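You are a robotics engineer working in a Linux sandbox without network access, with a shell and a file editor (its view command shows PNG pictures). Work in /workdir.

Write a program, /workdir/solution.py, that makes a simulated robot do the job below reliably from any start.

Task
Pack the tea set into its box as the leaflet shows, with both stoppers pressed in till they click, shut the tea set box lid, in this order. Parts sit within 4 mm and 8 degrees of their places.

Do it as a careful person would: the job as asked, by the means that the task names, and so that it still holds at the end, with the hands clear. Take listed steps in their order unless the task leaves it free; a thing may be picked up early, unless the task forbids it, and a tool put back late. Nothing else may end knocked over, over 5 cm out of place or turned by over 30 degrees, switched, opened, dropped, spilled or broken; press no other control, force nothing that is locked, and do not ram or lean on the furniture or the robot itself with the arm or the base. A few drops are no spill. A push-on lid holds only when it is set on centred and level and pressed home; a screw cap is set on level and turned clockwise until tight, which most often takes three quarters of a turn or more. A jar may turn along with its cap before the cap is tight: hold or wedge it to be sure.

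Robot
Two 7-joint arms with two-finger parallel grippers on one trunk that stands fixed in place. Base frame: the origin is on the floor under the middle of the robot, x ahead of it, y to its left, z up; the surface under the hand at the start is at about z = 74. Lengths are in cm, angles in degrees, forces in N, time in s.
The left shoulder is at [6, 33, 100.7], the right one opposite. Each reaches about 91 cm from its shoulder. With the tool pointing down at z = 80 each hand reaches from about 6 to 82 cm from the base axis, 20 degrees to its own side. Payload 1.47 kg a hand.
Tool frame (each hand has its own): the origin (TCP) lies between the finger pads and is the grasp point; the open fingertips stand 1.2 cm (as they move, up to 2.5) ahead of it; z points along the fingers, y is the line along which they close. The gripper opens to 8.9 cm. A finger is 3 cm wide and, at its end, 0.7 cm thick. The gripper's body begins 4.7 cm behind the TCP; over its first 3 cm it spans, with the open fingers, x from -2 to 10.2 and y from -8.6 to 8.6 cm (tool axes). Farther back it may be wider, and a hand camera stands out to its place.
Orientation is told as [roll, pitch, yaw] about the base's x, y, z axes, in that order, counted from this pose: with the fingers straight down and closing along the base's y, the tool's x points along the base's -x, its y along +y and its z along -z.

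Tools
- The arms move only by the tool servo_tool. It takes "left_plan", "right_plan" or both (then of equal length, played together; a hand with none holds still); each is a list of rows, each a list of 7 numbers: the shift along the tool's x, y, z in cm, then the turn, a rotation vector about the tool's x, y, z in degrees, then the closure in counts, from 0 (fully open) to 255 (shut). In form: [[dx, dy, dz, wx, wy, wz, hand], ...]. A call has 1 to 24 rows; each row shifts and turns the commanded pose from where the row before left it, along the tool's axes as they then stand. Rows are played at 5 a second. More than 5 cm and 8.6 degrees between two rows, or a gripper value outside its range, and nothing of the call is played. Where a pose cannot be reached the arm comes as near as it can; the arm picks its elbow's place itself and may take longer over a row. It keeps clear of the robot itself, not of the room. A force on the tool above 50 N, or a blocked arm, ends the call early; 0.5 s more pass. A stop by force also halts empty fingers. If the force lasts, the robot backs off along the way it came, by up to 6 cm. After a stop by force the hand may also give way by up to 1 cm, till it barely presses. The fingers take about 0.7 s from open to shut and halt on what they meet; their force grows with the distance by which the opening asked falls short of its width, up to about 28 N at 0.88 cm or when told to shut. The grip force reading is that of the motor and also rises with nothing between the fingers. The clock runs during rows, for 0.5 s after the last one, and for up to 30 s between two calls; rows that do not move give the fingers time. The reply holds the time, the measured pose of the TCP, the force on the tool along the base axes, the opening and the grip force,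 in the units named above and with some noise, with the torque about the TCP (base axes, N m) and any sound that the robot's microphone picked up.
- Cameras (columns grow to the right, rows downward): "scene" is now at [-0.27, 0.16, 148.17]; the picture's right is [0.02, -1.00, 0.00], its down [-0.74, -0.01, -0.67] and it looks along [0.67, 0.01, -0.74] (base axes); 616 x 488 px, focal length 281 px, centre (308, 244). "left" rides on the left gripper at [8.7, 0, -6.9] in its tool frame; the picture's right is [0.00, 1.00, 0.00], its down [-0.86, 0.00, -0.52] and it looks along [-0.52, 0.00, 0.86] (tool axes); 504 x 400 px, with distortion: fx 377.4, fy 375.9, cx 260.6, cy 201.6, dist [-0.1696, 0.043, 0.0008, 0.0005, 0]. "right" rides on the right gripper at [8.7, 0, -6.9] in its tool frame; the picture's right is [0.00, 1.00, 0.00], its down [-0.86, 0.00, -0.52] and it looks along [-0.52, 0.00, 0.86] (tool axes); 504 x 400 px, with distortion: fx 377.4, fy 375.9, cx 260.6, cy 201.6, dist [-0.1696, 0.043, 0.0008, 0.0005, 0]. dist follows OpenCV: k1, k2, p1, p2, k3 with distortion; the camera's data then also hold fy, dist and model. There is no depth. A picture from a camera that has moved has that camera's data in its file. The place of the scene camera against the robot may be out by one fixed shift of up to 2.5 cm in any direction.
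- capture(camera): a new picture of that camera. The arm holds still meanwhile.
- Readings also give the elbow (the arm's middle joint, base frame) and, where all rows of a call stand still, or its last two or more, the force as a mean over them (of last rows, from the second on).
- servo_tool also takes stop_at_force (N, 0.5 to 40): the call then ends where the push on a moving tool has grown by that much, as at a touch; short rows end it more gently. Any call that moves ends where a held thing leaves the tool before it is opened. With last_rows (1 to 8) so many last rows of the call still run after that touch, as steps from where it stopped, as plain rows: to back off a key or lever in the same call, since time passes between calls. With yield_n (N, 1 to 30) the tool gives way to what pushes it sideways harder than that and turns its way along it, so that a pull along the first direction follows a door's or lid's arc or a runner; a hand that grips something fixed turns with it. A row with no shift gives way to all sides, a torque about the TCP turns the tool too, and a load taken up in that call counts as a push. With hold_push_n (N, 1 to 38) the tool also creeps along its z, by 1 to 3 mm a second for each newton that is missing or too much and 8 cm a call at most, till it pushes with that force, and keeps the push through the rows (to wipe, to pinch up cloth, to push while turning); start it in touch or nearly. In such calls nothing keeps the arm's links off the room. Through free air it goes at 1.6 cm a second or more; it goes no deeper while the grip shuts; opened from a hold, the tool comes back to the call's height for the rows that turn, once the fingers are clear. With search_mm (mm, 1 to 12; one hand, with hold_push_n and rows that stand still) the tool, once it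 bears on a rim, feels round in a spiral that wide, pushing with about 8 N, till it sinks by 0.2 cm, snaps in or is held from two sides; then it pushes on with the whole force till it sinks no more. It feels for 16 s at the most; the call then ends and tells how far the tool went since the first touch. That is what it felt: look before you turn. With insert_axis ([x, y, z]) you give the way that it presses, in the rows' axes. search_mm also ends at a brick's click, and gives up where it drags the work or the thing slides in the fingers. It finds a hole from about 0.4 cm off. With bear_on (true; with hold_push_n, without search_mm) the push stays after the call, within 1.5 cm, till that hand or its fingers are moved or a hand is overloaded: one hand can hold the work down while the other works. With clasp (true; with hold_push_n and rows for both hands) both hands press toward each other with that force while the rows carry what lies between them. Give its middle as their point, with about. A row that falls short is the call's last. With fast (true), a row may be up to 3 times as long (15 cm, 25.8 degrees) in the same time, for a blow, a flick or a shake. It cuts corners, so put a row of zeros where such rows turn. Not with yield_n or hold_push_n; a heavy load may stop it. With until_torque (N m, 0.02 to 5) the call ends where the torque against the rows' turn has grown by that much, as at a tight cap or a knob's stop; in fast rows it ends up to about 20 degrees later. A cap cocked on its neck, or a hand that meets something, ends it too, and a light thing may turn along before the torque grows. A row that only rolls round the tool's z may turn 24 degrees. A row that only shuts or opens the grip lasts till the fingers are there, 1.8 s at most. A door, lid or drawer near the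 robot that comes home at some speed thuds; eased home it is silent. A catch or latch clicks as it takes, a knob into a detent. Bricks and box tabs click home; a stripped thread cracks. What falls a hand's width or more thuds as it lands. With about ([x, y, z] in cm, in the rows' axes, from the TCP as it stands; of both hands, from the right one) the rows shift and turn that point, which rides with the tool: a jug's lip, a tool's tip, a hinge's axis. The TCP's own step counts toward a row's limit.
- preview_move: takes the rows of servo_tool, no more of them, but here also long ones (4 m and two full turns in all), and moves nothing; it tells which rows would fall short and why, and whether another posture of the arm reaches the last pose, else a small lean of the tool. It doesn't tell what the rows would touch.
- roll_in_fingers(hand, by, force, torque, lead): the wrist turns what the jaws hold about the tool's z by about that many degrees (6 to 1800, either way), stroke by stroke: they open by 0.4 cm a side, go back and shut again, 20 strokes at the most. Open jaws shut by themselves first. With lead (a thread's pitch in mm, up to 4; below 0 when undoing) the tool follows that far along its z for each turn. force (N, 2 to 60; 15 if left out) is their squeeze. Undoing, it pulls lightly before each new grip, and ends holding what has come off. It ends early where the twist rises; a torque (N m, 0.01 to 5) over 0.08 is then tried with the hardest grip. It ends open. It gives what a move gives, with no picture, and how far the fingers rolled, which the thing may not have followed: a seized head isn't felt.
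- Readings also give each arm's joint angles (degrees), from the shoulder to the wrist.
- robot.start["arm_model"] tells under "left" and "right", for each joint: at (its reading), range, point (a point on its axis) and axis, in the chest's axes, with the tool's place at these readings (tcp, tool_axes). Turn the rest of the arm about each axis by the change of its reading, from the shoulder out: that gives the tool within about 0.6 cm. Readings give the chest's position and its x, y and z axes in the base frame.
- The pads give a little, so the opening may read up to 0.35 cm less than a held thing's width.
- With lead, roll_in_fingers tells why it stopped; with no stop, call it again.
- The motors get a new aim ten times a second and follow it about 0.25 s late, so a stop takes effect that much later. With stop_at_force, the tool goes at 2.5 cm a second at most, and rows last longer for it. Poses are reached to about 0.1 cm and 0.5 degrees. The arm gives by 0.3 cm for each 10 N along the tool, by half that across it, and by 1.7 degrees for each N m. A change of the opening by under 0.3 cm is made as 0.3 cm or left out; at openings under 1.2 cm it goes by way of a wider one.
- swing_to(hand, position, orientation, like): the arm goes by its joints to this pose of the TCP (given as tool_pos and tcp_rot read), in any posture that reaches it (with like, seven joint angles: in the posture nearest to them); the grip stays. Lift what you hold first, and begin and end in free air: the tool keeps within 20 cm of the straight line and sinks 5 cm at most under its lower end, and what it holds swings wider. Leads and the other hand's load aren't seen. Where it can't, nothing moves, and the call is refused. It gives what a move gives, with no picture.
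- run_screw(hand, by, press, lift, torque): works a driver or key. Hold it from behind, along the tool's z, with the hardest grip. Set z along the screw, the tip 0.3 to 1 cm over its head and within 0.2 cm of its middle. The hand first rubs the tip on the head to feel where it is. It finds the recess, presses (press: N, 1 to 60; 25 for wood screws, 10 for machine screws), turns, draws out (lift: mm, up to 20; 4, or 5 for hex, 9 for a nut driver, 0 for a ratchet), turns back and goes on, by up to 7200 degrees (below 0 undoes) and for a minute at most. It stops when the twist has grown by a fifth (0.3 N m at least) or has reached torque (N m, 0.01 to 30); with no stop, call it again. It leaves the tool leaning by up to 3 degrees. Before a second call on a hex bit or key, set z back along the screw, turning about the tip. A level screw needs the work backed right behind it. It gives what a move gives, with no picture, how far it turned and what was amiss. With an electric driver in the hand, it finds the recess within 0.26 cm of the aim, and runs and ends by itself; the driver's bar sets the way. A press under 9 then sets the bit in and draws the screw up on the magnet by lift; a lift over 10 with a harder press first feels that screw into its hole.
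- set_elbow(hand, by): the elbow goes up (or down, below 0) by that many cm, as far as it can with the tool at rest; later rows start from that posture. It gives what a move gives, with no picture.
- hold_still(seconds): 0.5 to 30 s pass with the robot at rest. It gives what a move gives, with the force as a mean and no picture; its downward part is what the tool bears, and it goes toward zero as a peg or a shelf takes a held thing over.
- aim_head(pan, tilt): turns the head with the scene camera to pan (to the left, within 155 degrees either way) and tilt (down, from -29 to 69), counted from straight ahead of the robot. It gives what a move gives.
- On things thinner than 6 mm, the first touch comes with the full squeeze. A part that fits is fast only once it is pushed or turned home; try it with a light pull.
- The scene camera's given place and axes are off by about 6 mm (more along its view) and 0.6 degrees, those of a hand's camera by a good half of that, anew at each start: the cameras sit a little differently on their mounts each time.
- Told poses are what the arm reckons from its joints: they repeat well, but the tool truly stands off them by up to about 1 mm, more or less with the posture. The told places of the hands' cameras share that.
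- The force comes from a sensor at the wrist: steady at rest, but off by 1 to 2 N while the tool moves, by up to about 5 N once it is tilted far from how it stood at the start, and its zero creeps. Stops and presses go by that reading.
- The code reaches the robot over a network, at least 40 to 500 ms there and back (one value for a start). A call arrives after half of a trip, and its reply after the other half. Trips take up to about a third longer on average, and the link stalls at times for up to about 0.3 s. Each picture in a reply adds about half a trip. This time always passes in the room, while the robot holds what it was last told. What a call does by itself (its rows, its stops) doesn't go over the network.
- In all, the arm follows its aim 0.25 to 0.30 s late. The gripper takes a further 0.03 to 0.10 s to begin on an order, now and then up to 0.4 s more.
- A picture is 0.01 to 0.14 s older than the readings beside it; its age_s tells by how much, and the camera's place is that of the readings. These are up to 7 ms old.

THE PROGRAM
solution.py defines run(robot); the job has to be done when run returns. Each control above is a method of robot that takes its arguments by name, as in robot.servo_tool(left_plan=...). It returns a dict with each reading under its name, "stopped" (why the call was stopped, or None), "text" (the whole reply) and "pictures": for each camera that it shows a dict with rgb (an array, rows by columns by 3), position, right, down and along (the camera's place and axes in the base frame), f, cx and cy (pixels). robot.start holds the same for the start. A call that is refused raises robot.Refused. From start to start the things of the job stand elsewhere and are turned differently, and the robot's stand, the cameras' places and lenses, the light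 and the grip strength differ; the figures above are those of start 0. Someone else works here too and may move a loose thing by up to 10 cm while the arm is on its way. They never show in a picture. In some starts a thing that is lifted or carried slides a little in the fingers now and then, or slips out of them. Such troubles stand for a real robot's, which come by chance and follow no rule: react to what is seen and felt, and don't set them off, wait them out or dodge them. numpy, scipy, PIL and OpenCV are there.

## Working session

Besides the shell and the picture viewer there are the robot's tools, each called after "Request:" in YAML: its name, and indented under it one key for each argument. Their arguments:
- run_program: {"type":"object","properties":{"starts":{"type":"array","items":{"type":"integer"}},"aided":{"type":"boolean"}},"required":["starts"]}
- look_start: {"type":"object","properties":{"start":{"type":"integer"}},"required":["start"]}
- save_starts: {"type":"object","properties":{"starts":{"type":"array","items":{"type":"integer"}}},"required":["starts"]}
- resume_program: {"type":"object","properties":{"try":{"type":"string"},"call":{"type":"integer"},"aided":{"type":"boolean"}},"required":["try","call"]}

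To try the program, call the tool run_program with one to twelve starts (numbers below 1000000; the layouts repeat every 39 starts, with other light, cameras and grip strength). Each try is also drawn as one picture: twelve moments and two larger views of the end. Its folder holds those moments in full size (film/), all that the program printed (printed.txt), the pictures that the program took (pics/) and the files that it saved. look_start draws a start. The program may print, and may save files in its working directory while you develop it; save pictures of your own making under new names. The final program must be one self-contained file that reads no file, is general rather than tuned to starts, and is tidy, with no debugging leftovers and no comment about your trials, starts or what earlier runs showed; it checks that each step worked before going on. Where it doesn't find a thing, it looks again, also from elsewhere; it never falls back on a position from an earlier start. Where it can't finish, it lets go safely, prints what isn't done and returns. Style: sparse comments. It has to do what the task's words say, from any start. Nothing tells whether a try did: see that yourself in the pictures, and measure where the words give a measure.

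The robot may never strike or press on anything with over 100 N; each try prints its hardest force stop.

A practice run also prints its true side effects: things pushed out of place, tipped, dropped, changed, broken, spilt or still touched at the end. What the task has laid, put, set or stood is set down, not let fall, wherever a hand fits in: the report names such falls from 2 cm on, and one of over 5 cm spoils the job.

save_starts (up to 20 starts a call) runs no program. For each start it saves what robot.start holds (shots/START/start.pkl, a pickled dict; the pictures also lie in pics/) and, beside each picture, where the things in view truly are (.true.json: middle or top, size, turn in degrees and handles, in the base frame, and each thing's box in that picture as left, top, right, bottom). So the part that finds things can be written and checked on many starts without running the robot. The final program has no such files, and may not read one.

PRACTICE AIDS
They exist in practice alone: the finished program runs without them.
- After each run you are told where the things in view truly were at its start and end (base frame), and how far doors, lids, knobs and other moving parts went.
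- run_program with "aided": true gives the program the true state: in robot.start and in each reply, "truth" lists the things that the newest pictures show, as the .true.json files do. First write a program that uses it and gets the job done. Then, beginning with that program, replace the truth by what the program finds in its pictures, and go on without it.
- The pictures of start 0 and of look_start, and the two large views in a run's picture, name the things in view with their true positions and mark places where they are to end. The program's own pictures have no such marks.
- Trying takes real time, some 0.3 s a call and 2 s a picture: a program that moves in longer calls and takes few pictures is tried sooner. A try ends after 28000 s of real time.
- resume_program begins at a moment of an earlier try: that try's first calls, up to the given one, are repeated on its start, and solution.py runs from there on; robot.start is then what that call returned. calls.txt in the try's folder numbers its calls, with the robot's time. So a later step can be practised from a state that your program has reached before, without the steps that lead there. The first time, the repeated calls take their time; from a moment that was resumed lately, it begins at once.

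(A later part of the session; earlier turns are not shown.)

```bash
cd /workdir/dev; cat > c15.py <<'EOF'
from ed import *
sub(A,"""LID_DEPTH, TAB, TAB_WIDTH = 4.5, (0, 23.55, 0.3), 3.2
LID_OPEN, LID_POISED = 108, 78.3      # angles at which the lid stands by itself
LID_EDGE = outline([(x, 2 * HALF_Y, LID_DEPTH) for x in (-HALF_X, HALF_X)], 0.4, False)
""","""LID_DEPTH, LID_WALL, LID_OPEN = 4.5, 0.45, 108
""")
sub(A,"""@dataclass(eq=False)
class Part:""","""@dataclass
class Handle:
    \"\"\"A place at which the lid can be pinched, along its hinge.\"\"\"
    point: tuple
    width: float
    places: tuple               # where across the pad the point may lie
    follows: bool               # whether the hand should turn with the lid, or let it pivot in the fingers

    @property
    def gape(self):
        return self.width + 1.6


TAB = Handle((0, 23.55, 0.3), 3.2, (-1.2, -0.95, -0.5, 0, 0.5, 0.95), False)
LID_SIDES = [Handle((x * (HALF_X - LID_WALL / 2), y, 0.9), LID_WALL, (0,), True) for x in (1, -1) for y in (11, 15, 19)]


@dataclass(eq=False)
class Part:""")
cut(D,"def lid_angle(","def find_table(","")
sub(D,"2 * HALF_Y, 0.45","2 * HALF_Y, LID_WALL")
sub(D,"(0, LID_POISED, LID_OPEN)","(0, LID_OPEN)")
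sub(F,"TAB_GAPE = 4.8\n","")
sub(F,'''    """A pinch on the sides of the lid's tab, about which the lid pivots as it is led."""
    cost: float
    arm: Arm
    stance: np.ndarray          # heading against the box, and the tab's place across the pad''',
'''    """How one arm leads the lid from one angle to another."""
    cost: float
    arm: Arm
    handle: Handle
    stance: np.ndarray          # heading against the box, and the handle's place across the pad''')
sub(F,"pinch_states(box, angle, options)[0]","lid_pinch(box, angle, self.handle, options)[0]")
cut(F,"def pinch_states(","def upright_tilt",'''def lid_pinch(box, angle, handle, options):
    return pinch(apply(lid_frame(box, angle), handle.point), yaw_of(box), handle.width, options)


''')
cut(F,"    def lid_move(",None,'''    def lid_move(self, arm, handle, start, end, holds):
        """The best way to lead the lid down by this handle, or None; at the start other arms may hold it."""
        tilts, angles = np.arange(-20, 91, 4), np.linspace(start, end, min(10, 1 + (start - end) // 4))
        options = grid((90,) if handle.follows else (90, -90), handle.places, tilts)
        change = np.abs(tilts[:, None] - tilts - 4 * handle.follows)
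        history, costs = [], options[:, 1].reshape(-1, len(tilts))**4
        for angle in angles:
            states = arm.chain.unwound(lid_pinch(self.world.box, angle, handle, options))
            with self.supposing(angle, holds if angle == start else {}):
                gap = self.room(arm, states, handle.gape)
                if angle in (start, end):
                    gap[self.room(arm, backed_off(states, HOVER), handle.gape) < 0.1] = -1
            reach = np.maximum(norm(backed_off(states, 24.7)[:, :3] - arm.chain.shoulder) - 58, 0)
            here = 0.015 * reach + 1.5 * np.maximum(0.5 - gap, 0) + self.misgivings(arm, states)
            here = np.where(gap > 0.12, here, np.inf).reshape(costs.shape)
            total = costs[:, None, :] + np.where(change < 13, (0.02 if handle.follows else 0.003) * change**2, np.inf)
            history.append(total.argmin(2))
            costs = total.min(2) + here
            if not np.isfinite(costs).any():
                return None
        row, column = np.unravel_index(costs.argmin(), costs.shape)
        columns = [column]
        for choice in history[:0:-1]:
            columns.insert(0, choice[row, columns[0]])
        return LidMove(costs.min(), arm, handle, options[row * len(tilts), :2], angles, tilts[columns])

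    def taken_up(self, move):
        """The room that the arm takes up at the end of its move."""
        return {move.arm: move.arm.balls(move.arm.posture_at(move.state(self.world.box, move.angles[-1])))}

    def lid_moves(self, arms, end):
        """Moves after which one of these arms has the lid at this angle by its tab.

        Where the tab of the open lid is too far off, the other arm first brings it nearer by the lid's side.
        """
        plans = [[move] for arm in arms if (move := self.lid_move(arm, TAB, LID_OPEN, end, {}))]
        for (helper, arm), side, angle in itertools.product(itertools.permutations(self.arms), LID_SIDES, (92, 84, 72)):
            if arm in arms and all(len(plan) > 1 for plan in plans):
                first = self.lid_move(helper, side, LID_OPEN, angle, {})
                if second := first and self.lid_move(arm, TAB, angle, end, self.taken_up(first)):
                    plans.append([first, second])
        return min(plans, key=lambda plan: sum(move.cost for move in plan), default=[])

    def lowerings(self):
        """Ways to get the lid out of the way: its moves, the angle, and the arm that holds it there."""
        for arm, angle in itertools.product(self.arms, (20, 45)):
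            if moves := self.lid_moves([arm], angle):
                yield moves, angle, self.taken_up(moves[-1])
''')
cut(G,"    def take_lid(","    def seat_for(",'''    def take_lid(self, move):
        arm, world, handle, move.shy, move.give = move.arm, self.world, move.handle, 0, np.zeros(2)
        self.travel(arm, backed_off(move.state(world.box, world.angle), HOVER), handle.gape)
        self.refit_box(self.look(arm))
        state = move.state(world.box, world.angle)
        arm.align(backed_off(state, 2.5))
        move.idle = arm.read('wrist_force')
        if arm.line(state, 0.5, stop_at_force=3):
            move.shy = min(norm((arm.state - state)[:3]) + 0.2, 0.7)
            arm.line(move.state(world.box, world.angle), 0.5, stop_at_force=3)
        if norm((arm.state - state)[:3]) < 0.9:
            arm.grip(max(handle.width - 0.6, 0.1))
        self.check_lid(move, 'the fingers missed the lid')
        self.planner.holds[arm] = arm.balls(arm.posture)

    def check_lid(self, move, reason, failed=False):
        if failed or abs(move.arm.read('opening') - move.handle.width) > 0.2:
            self.planner.setbacks.append((move.arm, move.arm.state))
            self.let_lid_go(move.arm)
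            self.world.in_doubt = not self.planner.holds
            raise Mishap(reason)

    def let_lid_go(self, arm):
        arm.grip(min(arm.opening + 2.2, OPEN))
        self.planner.holds.pop(arm, None)
        self.lowering = self.lowering if self.planner.holds else []
        arm.line(backed_off(arm.state, HOVER), 1.0)

    def swing_lid(self, move):
        """Lead the lid; the hand keeps hold of it unless it ends open or shut."""
        world, arm, end = self.world, move.arm, move.angles[-1]
        for other in set(self.arms) - {arm}:
            if other in self.planner.holds:
                self.let_lid_go(other)
            self.park(other)
        angles = np.linspace(world.angle, np.clip(end, 4, LID_OPEN - 2), 2 + int(abs(end - world.angle) / 4))[1:]
        for stretch in np.array_split(angles, (len(angles) + 1) // 2):
            stopped = arm.follow(tool_frame([move.state(world.box, angle) for angle in stretch]))
            world.angle = stretch[-1]
            self.check_lid(move, 'the lid got away from the hand', stopped)
            # The box is light, so the hand yields to any pull in the lid's plane.
            pull = (arm.read('wrist_force') - move.idle) @ lid_frame(world.box, world.angle)[:3, :2]
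            move.give = move.give + np.clip(YIELDING * pull, -0.3, 0.3)
        world.angle, self.planner.holds[arm] = end, arm.balls(arm.posture)
        if end == 0:
            arm.follow(tool_frame([move.state(world.box, angle) for angle in np.linspace(3.6, -0.8, 16)]), stop_at_force=7)
            if arm.state[2] > move.state(world.box, 2.8)[2]:
                self.check_lid(move, 'something keeps the lid from shutting', True)
        if end in (0, LID_OPEN):
            self.let_lid_go(arm)

    def lower_lid(self, moves):
        for move in moves:
            self.take_lid(move)
            self.lowering.append(move)
            self.swing_lid(move)

    def raise_lid(self):
        """Play backward the moves that have lowered the lid."""
        while self.lowering:
            move = self.lowering[-1].reversed()
            if move.arm not in self.planner.holds:
                self.take_lid(move)
            self.swing_lid(move)
            self.lowering = self.lowering[:-1]

    @contextmanager
    def lid_lowered(self, moves):
        self.lower_lid(moves)
        yield
        self.raise_lid()

''')
cut(G,"        if abs(self.world.angle - angle) > 6:","            self.check_box()\n            if self.world.angle != angle",'''        if self.world.angle != angle:
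            moves = self.planner.lid_moves(self.arms, 0)
            if not moves:
                raise Mishap('no grip on the lid')
            if angle:
                self.lowering = moves
                self.raise_lid()
            else:
                self.lower_lid(moves)
''')
sub(G,"""        self.attempt(self.raise_lid)
        for arm in self.arms:
            self.attempt(self.park, arm)""","""        self.attempt(self.raise_lid)
        for arm in self.arms:
            if arm in self.planner.holds:
                self.attempt(self.let_lid_go, arm)
            self.attempt(self.park, arm)""")
cut(T,"_la = lid_angle","_meth(Packer, 'check_box'","")
EOF
./py c15.py; ./build.sh; cat > t.py <<'EOF'
from tlid3 import *
def one(n):
    R,pk=setup(n);w=pk.world;pl=pk.planner;out=[];t0=time.process_time()
    def show(ms): return ' + '.join('%s %s %s %d>%d tilts %s c %.1f'%(m.arm.side[0],np.round(m.handle.point[:2]).tolist(),m.stance.tolist(),m.angles[0],m.angles[-1],m.tilts.tolist(),m.cost) for m in ms)
    out.append(show(pl.lid_moves(pk.arms,0)))
    for ms,a,h in pl.lowerings():
        if len(ms)>1 and a==20: out.append(show(ms))
    return '%d cpu %.0f %s'%(n,time.process_time()-t0,'\n     '.join(out))
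with Pool(2) as pool:
    for r in pool.imap(one,[3,11,15,26,37,18,4,9]): print(r,flush=True)
EOF
timeout 550 ./py t.py
```

```text
3 cpu 5 r [-18.0, 15.0] [90.0, 0.0] 108>84 tilts [28, 32, 36, 40, 44, 48, 52] c 0.6 + l [0.0, 24.0] [90.0, 0.95] 84>0 tilts [36, 36, 36, 32, 32, 32, 32, 32, 32, 32] c 1.1
     r [-18.0, 19.0] [90.0, 0.0] 108>92 tilts [40, 44, 48, 52, 56] c 0.4 + l [0.0, 24.0] [90.0, 0.5] 92>20 tilts [40, 40, 40, 40, 40, 40, 40, 40, 40, 40] c 0.6
     l [18.0, 15.0] [90.0, 0.0] 108>92 tilts [32, 36, 40, 40, 40] c 1.2 + r [0.0, 24.0] [90.0, 0.5] 92>20 tilts [48, 48, 48, 48, 48, 48, 48, 48, 48, 48] c 0.8
11 cpu 5 r [-18.0, 15.0] [90.0, 0.0] 108>92 tilts [32, 36, 40, 44, 48] c 0.2 + l [0.0, 24.0] [90.0, 0.95] 92>0 tilts [28, 28, 28, 28, 28, 28, 28, 28, 28, 28] c 1.2
     l [18.0, 15.0] [90.0, 0.0] 108>92 tilts [24, 28, 32, 36, 40] c 0.5 + r [0.0, 24.0] [90.0, 0.5] 92>20 tilts [48, 48, 48, 48, 48, 48, 48, 48, 48, 48] c 0.5
15 cpu 4 
26 cpu 5 r [-18.0, 15.0] [90.0, 0.0] 108>92 tilts [32, 36, 40, 44, 44] c 0.9 + l [0.0, 24.0] [90.0, 0.5] 92>0 tilts [44, 44, 44, 44, 44, 44, 44, 44, 40, 36] c 1.5
     r [-18.0, 15.0] [90.0, 0.0] 108>92 tilts [32, 36, 40, 44, 44] c 0.9 + l [0.0, 24.0] [90.0, 0.5] 92>20 tilts [44, 44, 44, 44, 44, 44, 44, 44, 44, 44] c 0.8
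     l [18.0, 15.0] [90.0, 0.0] 108>92 tilts [36, 40, 44, 44, 44] c 1.3 + r [0.0, 24.0] [90.0, 0.5] 92>20 tilts [44, 44, 44, 44, 44, 44, 44, 44, 44, 44] c 0.7
37 cpu 6 r [-18.0, 15.0] [90.0, 0.0] 108>92 tilts [40, 44, 48, 52, 56] c 0.4 + l [0.0, 24.0] [90.0, 0.95] 92>0 tilts [28, 28, 28, 28, 24, 20, 20, 20, 20, 20] c 1.3
     l [18.0, 15.0] [90.0, 0.0] 108>92 tilts [24, 28, 32, 36, 40] c 0.6 + r [0.0, 24.0] [90.0, 0.5] 92>20 tilts [56, 56, 56, 56, 56, 56, 56, 56, 56, 56] c 1.2
18 cpu 2 l [0.0, 24.0] [90.0, 0.5] 108>0 tilts [44, 44, 44, 44, 40, 40, 40, 40, 36, 32] c 2.2
     l [18.0, 15.0] [90.0, 0.0] 108>92 tilts [28, 32, 36, 40, 40] c 0.8 + r [0.0, 24.0] [90.0, 0.5] 92>20 tilts [52, 52, 52, 52, 52, 52, 48, 48, 48, 48] c 0.9
4 cpu 2 r [0.0, 24.0] [90.0, 0.5] 108>0 tilts [36, 36, 40, 40, 40, 40, 40, 40, 36, 32] c 1.8
     r [-18.0, 15.0] [90.0, 0.0] 108>92 tilts [24, 28, 32, 36, 40] c 0.4 + l [0.0, 24.0] [90.0, 0.5] 92>20 tilts [48, 48, 48, 48, 48, 48, 48, 48, 48, 48] c 0.6
9 cpu 2 l [0.0, 24.0] [90.0, 0.95] 108>0 tilts [12, 16, 16, 16, 16, 16, 16, 16, 16, 16] c 1.2
     l [18.0, 15.0] [90.0, 0.0] 108>92 tilts [20, 24, 28, 32, 32] c 0.7 + r [0.0, 24.0] [90.0, 0.5] 92>20 tilts [48, 48, 48, 48, 48, 48, 48, 48, 48, 48] c 0.5
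```

```bash
cd /workdir/dev; cat > t.py <<'EOF'
from tlid3 import *
R,pk=setup(15);w=pk.world;pl=pk.planner;L,Rr=pk.arms
tilts=np.arange(-80,91,4)
for side in LID_SIDES:
  for arm in pk.arms:
    for h in (90,-90):
        row=[]
        for angle in (108,100,92,84,76,68,60):
            st=arm.chain.unwound(lid_pinch(w.box,angle,side,grid([h],[0],tilts)))
            with pl.supposing(angle,{}): ok=pl.room(arm,st,side.gape)>0.12
            row.append('%d..%d'%(tilts[ok][0],tilts[ok][-1]) if ok.any() else '-')
        if set(row)!={'-'}: print(np.round(side.point[:2]),arm.side[0],h,' '.join(r.rjust(8) for r in row))
for side in LID_SIDES:
  for a in (76,72,68,64):
    f=pl.lid_move(L,side,108,a,{});print(np.round(side.point[:2]),a,f and f.tilts,f and bool(pl.lid_move(Rr,TAB,a,0,pl.taken_up(f))),bool(pl.lid_move(Rr,TAB,a,0,{})))
EOF
./py t.py
```

```text
[18. 11.] l 90   40..88   48..88   56..88   64..88   72..88   80..88   88..88
[18. 11.] l -90 -76..-28 -76..-36 -80..-44 -80..-52 -80..-60 -76..-68 -76..-76
[18. 11.] r 90   40..60   48..60   56..60        -        -        -        -
[18. 11.] r -90 -60..-28 -60..-36 -60..-44 -60..-52 -60..-60        -        -
[18. 15.] l 90   16..88   24..88   32..88   40..88   48..88   56..88   64..88
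[18. 15.] l -90 -80..-16 -80..-24 -80..-32 -80..-40 -80..-48 -80..-56 -80..-64
[18. 15.] r 90   24..64   24..64   32..64   40..64   48..64   56..64   64..64
[18. 15.] r -90 -64..-24 -64..-24 -64..-32 -64..-40 -64..-48 -64..-56 -64..-64
[18. 19.] l 90   32..88   40..88   48..88   56..88   64..88   72..88   84..88
[18. 19.] l -90 -80..-32 -80..-40 -80..-48 -80..-56 -80..-64 -80..-72        -
[18. 19.] r 90   32..64   40..64   48..64   56..64   64..64        -        -
[18. 19.] r -90 -64..-32 -64..-40 -64..-48 -64..-56 -64..-64        -        -
[18. 11.] 76 [44 48 52 56 60 64 68 72 76] False True
[18. 11.] 72 [44 48 52 56 60 64 68 72 76 80] False True
[18. 11.] 68 [48 52 56 60 64 68 72 76 80 84] True True
[18. 11.] 64 [52 56 60 64 68 72 76 80 84 88] True True
[18. 15.] 76 [20 24 28 32 36 40 44 48 52] False True
[18. 15.] 72 [20 24 28 32 36 40 44 48 52 56] False True
[18. 15.] 68 [24 28 32 36 40 44 48 52 56 60] False True
[18. 15.] 64 [28 32 36 40 44 48 52 56 60 64] False True
[18. 19.] 76 [40 44 48 52 56 60 64 68 72] False True
[18. 19.] 72 [44 48 52 56 60 64 68 72 76 80] False True
[18. 19.] 68 [44 48 52 56 60 64 68 72 76 80] False True
[18. 19.] 64 [48 52 56 60 64 68 72 76 80 84] False True
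[-18.  11.] 76 None None True
[-18.  11.] 72 None None True
[-18.  11.] 68 None None True
[-18.  11.] 64 None None True
[-18.  15.] 76 None None True
[-18.  15.] 72 None None True
[-18.  15.] 68 None None True
[-18.  15.] 64 None None True
[-18.  19.] 76 None None True
[-18.  19.] 72 None None True
[-18.  19.] 68 None None True
[-18.  19.] 64 None None True
```

```bash
cd /workdir/dev; sed -i 's/LID_SIDES, (92, 84, 72))/LID_SIDES, (92, 84, 68, 60))/' ../src/f_plan.py; sed -i 's/for y in (11, 15, 19)\]/for y in (9, 12, 15, 19)]/' ../src/a_models.py; ./build.sh; cat > t.py <<'EOF'
from tlid3 import *
R,pk=setup(15);w=pk.world;pl=pk.planner;L,Rr=pk.arms
for side in LID_SIDES[:3]:
  for a in (68,60):
    f=pl.lid_move(L,side,108,a,{});s=f and pl.lid_move(Rr,TAB,a,0,pl.taken_up(f));print(np.round(side.point[:2]),a,f and (f.tilts,f.cost),s and (s.tilts,s.cost))
EOF
./py t.py; ls ../runs | grep -E "start(15|54|3|42|11|50|26|37)$"; grep -n "take_lid\|hold_still" ../runs/029_start42/trace.txt | head -3 | cut -c1-100;  grep -n "note" ../runs/029_start42/trace.txt | head -20 | cut -c1-100 | tail -5
```

```text
[18.  9.] 68 (array([48, 52, 56, 60, 64, 68, 72, 76, 80, 84]), np.float64(0.2939566355842582)) (array([64, 64, 64, 64, 64, 64, 64, 64, 64, 64]), np.float64(1.7257548744131186))
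[18.  9.] 60 None None
[18. 12.] 68 (array([44, 48, 52, 56, 60, 64, 68, 72, 76, 80]), np.float64(0.264587561127942)) None
[18. 12.] 60 (array([52, 56, 60, 64, 68, 72, 76, 80, 84, 88]), np.float64(0.4212555512844095)) (array([64, 64, 64, 64, 64, 64, 64, 64, 64, 64]), np.float64(1.6175666852579667))
[18. 15.] 68 (array([24, 28, 32, 36, 40, 44, 48, 52, 56, 60]), np.float64(0.136801655634159)) None
[18. 15.] 60 (array([32, 36, 40, 44, 48, 52, 56, 60, 64, 68]), np.float64(0.2692769038372632)) None
011_start15
023_start15
023_start3
027_start42
029_start42
029_start50
030_start42
031_start42
032_start42
033_start50
034_start50
035_start50
036_start42
340:  ## note missing  | extra 
343:  ## note missing  | extra 
352:  ## note missing  | extra 
355:  ## note missing  | extra 
364:  ## note missing  | extra 
```

```bash
cd /workdir/dev; cat > b8.py <<'EOF'

def _work(pk):
    w = pk.world
    pk.prepare(); pk.survey(lambda: not w.missing())
    pk.attempt(pk.bring_lid_to, 0); _print('shut', w.angle)
    pk.attempt(pk.bring_lid_to, LID_OPEN); _print('open', w.angle)
    for moves, angle, holds in list(pk.planner.lowerings()):
        if angle == 20 and len(moves) > 1:
            def f():
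                with pk.lid_lowered(moves): pass
            pk.attempt(f); pk.check_box(); _print('lowered and raised', w.angle)
_Packer.work = _work; _Packer.finish = lambda s: None
EOF
./build.sh; cat b8.py >> ../solution.py
```

```text
(no output)
```

Request:
run_program:
  starts: [54,65,42]

```text
start 54: the program ran to its end; ended at 186 s after 100 calls; force stops 0; side effects: none; picture: runs/043_start54/film.png
truly, at the start (base frame, cm): tea set box middle [71.9, 11.3, 75.8], turned 1.0 degrees; celadon pot middle [60.8, 35.7, 76.4], turned 95.0 degrees; celadon pot lid middle [46.4, 14.6, 75.4], turned -75.0 degrees; celadon pitcher middle [41.0, -35.6, 76.6], turned -74.0 degrees; celadon strainer middle [62.1, -34.7, 75.2], turned 93.0 degrees; small caddy middle [44.4, 37.3, 76.5], turned 51.0 degrees; small caddy middle [59.8, -45.4, 76.5], turned -51.0 degrees; celadon cup middle [36.7, 8.9, 75.5], turned 135.0 degrees; celadon cup middle [35.7, 40.6, 75.5], turned -112.0 degrees; celadon cup middle [34.6, 32.7, 75.5], turned -9.0 degrees; celadon cup middle [49.6, -6.3, 75.5], turned -54.0 degrees; celadon cup middle [45.4, -24.7, 75.5], turned 138.0 degrees; celadon cup middle [36.9, -25.1, 75.5], turned 81.0 degrees; clay lid rest middle [34.3, -17.2, 75.3], turned -112.0 degrees; bamboo scoop middle [68.7, -11.2, 74.7], turned 43.0 degrees; caddy stopper middle [42.9, 21.4, 75.1], turned -24.0 degrees
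truly, at the end (base frame, cm): tea set box middle [38.6, 24.5, 78.4], turned -39.0 degrees; celadon pot middle [60.8, 35.7, 76.4], turned 95.0 degrees; celadon pot lid middle [33.3, 11.2, 75.4], turned -66.0 degrees; celadon pitcher middle [41.0, -35.6, 76.6], turned -74.0 degrees; celadon strainer middle [62.1, -34.7, 75.2], turned 93.0 degrees; small caddy middle [44.8, 37.4, 76.6], turned 51.0 degrees; celadon cup middle [29.6, 10.1, 75.5], turned -149.0 degrees; celadon cup middle [35.7, 40.6, 75.5], turned -112.0 degrees; celadon cup middle [34.7, 32.9, 75.5], turned -8.0 degrees; celadon cup middle [45.2, -19.3, 75.5], turned 176.0 degrees; celadon cup middle [45.4, -24.7, 75.5], turned 138.0 degrees; celadon cup middle [36.9, -25.1, 75.5], turned 81.0 degrees; clay tea pet middle [72.3, 30.3, 75.4], turned 22.0 degrees; clay lid rest middle [34.3, -17.2, 75.3], turned -112.0 degrees; bamboo scoop middle [66.0, -24.0, 74.7], turned 4.0 degrees; caddy stopper middle [42.9, 21.4, 75.1], turned -25.0 degrees
[68] Setback: the fingers missed the lid
shut 68.0
open 108.0
[97] Setback: the fingers missed the lid
^^^^^
  File "solution.py", line 1679, in park
    self.go(arm, arm.home)
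    ~~~~~~~^^^^^^^^^^^^^^^
  File "solution.py", line 1674, in go
    raise Mishap(f'the {arm.side} hand did not arrive: {stopped}')
<run_path>.Mishap: the left hand did not arrive: stopped (left hand): the held thing left the tool; the commanded pose is now the measured one

calls 100 pics 24 cpu 22

start 65: the program ran to its end; ended at 206 s after 89 calls; force stops 0; side effects: gs box lid is still touched; picture: runs/043_start65/film.png
truly, at the start (base frame, cm): tea set box middle [72.0, -0.9, 75.8], turned -91.0 degrees; celadon pot middle [72.7, 32.5, 76.4], turned 60.0 degrees; celadon pot lid middle [51.9, 8.4, 75.4], turned 6.0 degrees; celadon pitcher middle [60.0, -42.7, 76.6], turned 7.0 degrees; celadon strainer middle [41.3, -28.8, 75.2], turned 16.0 degrees; small caddy middle [61.5, 31.2, 76.5], turned 119.0 degrees; small caddy middle [61.2, -33.9, 76.5], turned -179.0 degrees; celadon cup middle [55.7, 22.3, 75.5], turned 107.0 degrees; celadon cup middle [47.4, 29.3, 75.5], turned 150.0 degrees; celadon cup middle [46.0, 20.5, 75.5], turned 134.0 degrees; celadon cup middle [46.3, -37.9, 75.5], turned -33.0 degrees; celadon cup middle [44.8, 4.0, 75.5], turned -101.0 degrees; celadon cup middle [55.6, -23.3, 75.5], turned 76.0 degrees; clay tea pet middle [52.1, 39.6, 75.4], turned 109.0 degrees; clay lid rest middle [73.3, -44.8, 75.3], turned 102.0 degrees; bamboo scoop middle [74.7, -32.2, 74.7], turned -110.0 degrees
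truly, at the end (base frame, cm): tea set box middle [70.1, -1.2, 75.8], turned -90.0 degrees; celadon pot middle [72.7, 32.5, 76.4], turned 60.0 degrees; celadon pot lid middle [51.9, 8.4, 75.4], turned 6.0 degrees; celadon pitcher middle [60.0, -42.7, 76.6], turned 7.0 degrees; celadon strainer middle [41.3, -28.8, 75.2], turned 16.0 degrees; small caddy middle [61.5, 31.2, 76.5], turned 119.0 degrees; small caddy middle [61.2, -33.9, 76.5], turned -179.0 degrees; celadon cup middle [55.7, 22.3, 75.5], turned 107.0 degrees; celadon cup middle [47.4, 29.3, 75.5], turned 150.0 degrees; celadon cup middle [46.0, 20.5, 75.5], turned 134.0 degrees; celadon cup middle [46.3, -37.9, 75.5], turned -33.0 degrees; celadon cup middle [44.8, 4.0, 75.5], turned -101.0 degrees; celadon cup middle [55.6, -23.3, 75.5], turned 76.0 degrees; clay tea pet middle [52.1, 39.6, 75.4], turned 109.0 degrees; clay lid rest middle [73.3, -44.8, 75.3], turned 102.0 degrees; bamboo scoop middle [74.7, -32.2, 74.7], turned -110.0 degrees
[59] Setback: the fingers missed the lid
shut 92.0
open 108.0
[87] Setback: the fingers missed the lid
on.py", line 1679, in park
    self.go(arm, arm.home)
    ~~~~~~~^^^^^^^^^^^^^^^
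  File "solution.py", line 1671, in go
    for posture in self.planner.route(arm, goal):
                   ~~~~~~~~~~~~~~~~~~^^^^^^^^^^^
  File "solution.py", line 1446, in route
    raise Mishap('no free way for the hand')
<run_path>.Mishap: no free way for the hand

calls 89 pics 21 cpu 22

start 42: the program ran to its end; ended at 316 s after 190 calls; force stops 1, the hardest at 50 N; side effects: gs box lid is still touched; picture: runs/043_start42/film.png
truly, at the start (base frame, cm): tea set box middle [70.0, 4.5, 75.8], turned -94.0 degrees; celadon pot middle [86.0, 35.2, 76.4], turned -88.0 degrees; celadon pot lid middle [68.9, 29.1, 75.4], turned -174.0 degrees; celadon pitcher middle [72.2, -20.6, 76.6], turned 83.0 degrees; celadon strainer middle [78.0, -40.3, 75.2], turned -128.0 degrees; small caddy middle [74.1, 38.5, 76.5], turned -108.0 degrees; small caddy middle [51.4, -30.0, 76.5], turned -132.0 degrees; celadon cup middle [51.5, 43.2, 75.5], turned 24.0 degrees; celadon cup middle [75.5, 30.0, 75.5], turned 177.0 degrees; celadon cup middle [48.0, 27.4, 75.5], turned 100.0 degrees; celadon cup middle [55.6, -20.2, 75.5], turned 75.0 degrees; celadon cup middle [73.2, -29.4, 75.5], turned -53.0 degrees; celadon cup middle [61.8, -34.0, 75.5], turned 179.0 degrees; clay tea pet middle [64.6, 42.2, 75.4], turned 24.0 degrees; clay lid rest middle [52.8, -40.8, 75.3], turned 54.0 degrees; bamboo scoop middle [81.9, -28.5, 74.7], turned -92.0 degrees
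truly, at the end (base frame, cm): tea set box middle [61.6, -5.5, 75.8], turned -92.0 degrees; celadon pot middle [86.0, 35.2, 76.4], turned -88.0 degrees; celadon pot lid middle [68.9, 29.1, 75.4], turned -174.0 degrees; celadon pitcher middle [70.3, -27.0, 76.6], turned 146.0 degrees; celadon strainer middle [78.0, -40.3, 75.2], turned -128.0 degrees; small caddy middle [74.1, 38.5, 76.5], turned -108.0 degrees; small caddy middle [51.4, -30.2, 76.5], turned -134.0 degrees; celadon cup middle [51.5, 43.2, 75.5], turned 24.0 degrees; celadon cup middle [75.5, 30.0, 75.5], turned 177.0 degrees; celadon cup middle [48.0, 27.4, 75.5], turned 100.0 degrees; celadon cup middle [54.6, -26.1, 75.5], turned 80.0 degrees; celadon cup middle [73.8, -31.0, 75.5], turned -39.0 degrees; celadon cup middle [61.8, -34.0, 75.5], turned 179.0 degrees; clay tea pet middle [64.6, 42.2, 75.4], turned 24.0 degrees; clay lid rest middle [52.8, -40.8, 75.3], turned 54.0 degrees; bamboo scoop middle [81.9, -28.5, 74.7], turned -92.0 degrees
shut 0
open 108
lowered and raised 108
[189] Setback: the fingers missed the lid
o(arm, arm.home)
    ~~~~~~~^^^^^^^^^^^^^^^
  File "solution.py", line 1674, in go
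    raise Mishap(f'the {arm.side} hand did not arrive: {stopped}')
<run_path>.Mishap: the left hand did not arrive: stopped (left hand): the force on the tool passed its limit at 50 N (the readings are from after the stop); the commanded pose is now the measured one

calls 190 pics 28 cpu 21
```

```bash
cd /workdir/dev; ./tr.sh 043_start54 48 70 150 | grep -v note; echo; ./tr.sh 043_start65 43 60 150| grep -v note; echo; ./tr.sh 043_start42 176 190 150 | tail -14; for r in 54 65 42; do grep "PIC.*take_lid" ../runs/043_start$r/trace.txt | cut -c1-20 | tr '\n' ';'; echo; done
```

```text
48 103 l travel>go>swing 0 [69.14 46.04 103.25] [-0.1 45. 102.1] F [0.5 0.2 -0.3] o 2.08 0.0 
49 108 l travel>go>swing 0 [61.32 25.87 106.36] [-0.3 47.7 -137.4] F [-0.2 -0.1 0.] o 2.08 0.1 
50 109 l travel>go>swing 0 [53.76 21.3 89.9] [0.1 47.9 -88.5] F [0.2 -0.2 -0.3] o 2.08 0.0 
51 PIC 20 left take_lid>look>look
52 111 l take_lid>align>line 3 [53.77 22.4 88.97] [0.1 47.9 -88.5] F [0.3 0.1 -0.3] o 2.08 0.0 
53 113 l lower_lid>take_lid>line 7 [53.72 24.26 87.3] [0.1 47.9 -88.5] F [0.2 -0.2 -0.6] o 2.08 0.0 
54 114 l lower_lid>take_lid>grip 1 [53.72 24.26 87.3] [-0.1 47.9 -88.8] F [-0.2 0.1 -0.4] o 0.4 26.5 
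55 115 l bring_lid_to>lower_lid>swing_lid 3 [53.73 23.11 87.49] [-0.2 54.6 -88.9] F [-1.3 1.7 -0.7] o 0.4 25.9 
56 117 l bring_lid_to>lower_lid>swing_lid 3 [53.71 21.81 87.54] [0. 61.2 -88.7] F [-1.2 0.8 -0.7] o 0.4 26.3 
57 118 l bring_lid_to>lower_lid>swing_lid 3 [53.69 20.63 87.46] [0.4 67.7 -88.5] F [-0.3 1.4 -0.9] o 0.4 26.0 
58 119 l bring_lid_to>lower_lid>swing_lid 3 [53.72 19.44 87.25] [0.1 74.4 -88.5] F [-0.9 2.1 2.1] o 0.4 26.5 
59 120 l bring_lid_to>lower_lid>swing_lid 3 [53.75 18.22 86.88] [0.3 81.1 -88.3] F [-0.5 2. 1.3] o 0.4 26.3 
60 121 l bring_lid_to>lower_lid>swing_lid 2 [53.74 17.66 86.65] [0.2 84.3 -88.3] F [-0.9 2. 1.3] o 0.4 26.1 
61 123 r travel>go>grip 1 [28.01 -47.97 112.03] [-0.2 10. 170.1] F [0. 0.3 -0.2] o 4.88 0.1 
62 126 r travel>go>swing 0 [72.05 8.29 101.86] [0.1 64.2 -88.7] F [-0.4 -0.1 -0.5] o 4.88 0.1 
63 PIC 21 right take_lid>look>look
 settle box agree 0.99 d [0.12 -0.31 -0.02] rot [0. 0. 0.58]
64 128 r take_lid>align>line 3 [72.14 9.32 101.14] [0.1 64.2 -88.2] F [-0.8 0. -0.6] o 4.88 0.0 
65 130 r lower_lid>take_lid>line 7 [72.07 11.6 100.01] [0.2 64.2 -88.1] F [-0.8 0. -1.] o 4.88 0.0 
66 131 r lower_lid>take_lid>grip 1 [72.07 11.59 100.05] [0.2 64.2 -88.1] F [-0.6 -0.1 -0.6] o 2.56 0.0 
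67 132 r check_lid>let_lid_go>grip 1 [72.01 11.58 100.07] [0.2 64.2 -88.1] F [-0.7 0.1 -0.5] o 4.77 0.0 
68 134 r check_lid>let_lid_go>line 5 [72.09 7.92 101.8] [0.2 64.2 -88.1] F [-0.2 -0.1 -0.5] o 4.77 0.0 
!! Setback: the fingers missed the lid
69 138 r park>go>swing 0 [28.06 -47.99 111.99] [-0.1 9.9 170.3] F [0.3 0. 0.] o 4.77 0.0 
70 139 l bring_lid_to>raise_lid>swing_lid 3 [53.71 18.25 87.05] [0.7 78.2 -87.5] F [0.9 1.8 1.2] o 0.4 26.2 

43 115 l travel>go>swing 0 [85.29 16.94 96.56] [-0.1 36. 179.2] F [-0.5 -1. -0.5] o 2.08 0.1 
44 PIC 17 left take_lid>look>look
 settle box agree 1.00 d [-0.01 -0.03 -0.02] rot [0. 0. -0.06]
45 118 l take_lid>align>line 3 [86.14 16.84 95.26] [-0.1 36. 179.2] F [-0.5 -0.8 -0.6] o 2.08 0.1 
46 120 l lower_lid>take_lid>line 7 [87.6 16.86 93.31] [-0.1 36. 179.2] F [-0.5 -0.8 -0.3] o 2.08 0.1 
47 122 l lower_lid>take_lid>grip 1 [87.68 16.87 93.33] [-0.1 36.1 179.3] F [1.1 0.1 1.2] o 0.4 26.4 
48 123 l bring_lid_to>lower_lid>swing_lid 3 [85.99 16.87 93.67] [0. 42.9 179.5] F [1.9 -0.4 0.4] o 0.4 26.2 
49 125 l bring_lid_to>lower_lid>swing_lid 3 [84.26 16.91 93.85] [0. 48.4 179.5] F [1.5 -0.3 -0.6] o 0.4 26.5 
50 126 l bring_lid_to>lower_lid>swing_lid 2 [83.34 16.98 93.82] [0.6 48.2 -179.5] F [1.1 -0.3 -2.4] o 0.4 26.5 
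51 128 r travel>go>grip 1 [28.03 -48. 111.97] [0.2 9.9 170.3] F [0.1 0.2 0.2] o 4.84 0.2 
52 131 r travel>go>swing 0 [66.61 -11.12 107.83] [0. 24. 174.6] F [0.3 0.2 0.4] o 4.84 0.1 
53 133 r travel>go>swing 0 [79.66 -1.22 105.25] [0.3 43.8 179.4] F [1. 0.6 0.8] o 4.84 0.0 
54 PIC 18 right take_lid>look>look
 settle box agree 0.31 d [0.28 -0.58 0.] rot [0. 0. 0.15]
 settle box agree 0.96 d [0.03 -0.17 0.] rot [0. 0. -1.35]
 settle box agree 0.97 d [0.02 0.04 0.] rot [0. 0. -0.18]
55 136 r take_lid>align>line 3 [79.89 -1.28 104.05] [0.2 43.9 -179.3] F [1.3 -0.2 0.4] o 4.84 0.1 
56 138 r lower_lid>take_lid>line 6 [81.64 -1.22 102.33] [0.2 44. -179.3] F [1. 0.2 0.8] o 4.84 0.0 
57 140 r lower_lid>take_lid>grip 1 [81.65 -1.22 102.3] [0.2 44. -178.8] F [1. 0.1 0.8] o 2.64 0.0 
58 141 r check_lid>let_lid_go>grip 1 [81.66 -1.22 102.28] [0.2 43.9 -178.8] F [1. 0.3 0.9] o 4.84 0.1 
59 143 r check_lid>let_lid_go>line 5 [78.88 -1.25 105.16] [0.2 44. -178.8] F [1.1 0.1 1.1] o 4.84 0.1 
!! Setback: the fingers missed the lid
60 145 r park>go>swing 0 [60.37 -23.48 109.52] [0. 16.5 174.4] F [0.3 0.4 0.1] o 4.84 0.0 

 File "solution.py", line 2402, in _work
 pk.attempt(f); pk.check_box(); _print('lowered and raised', w.angle)
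 ~~~~~~~~~~~~^^
 File "solution.py", line 2366, in w
 r = f(self, *a, **k); _say(' ##', name, show(self, a, r)); return r
 File "solution.py", line 1834, in check_box
 self.park(arm)
 ~~~~~~~~~^^^^^
 File "solution.py", line 1679, in park
 self.go(arm, arm.home)
 ~~~~~~~^^^^^^^^^^^^^^^
 File "solution.py", line 1674, in go
 raise Mishap(f'the {arm.side} hand did not arrive: {stopped}')
<run_path>.Mishap: the left hand did not arrive: stopped (left hand): the force on the tool passed its limit at 50 N (the readings are from after the 
51 PIC 20 left lower;63 PIC 21 right lowe;80 PIC 22 left lower;92 PIC 23 right lowe;
44 PIC 17 left lower;54 PIC 18 right lowe;72 PIC 19 right lowe;82 PIC 20 left lower;
40 PIC 16 right lowe;51 PIC 17 left lower;78 PIC 19 left raise;96 PIC 20 right rais;115 PIC 22 right low;124 PIC 23 left lowe;155 PIC 24 right rai;174 PIC 26 left lowe;184 PIC 27 right low;
```

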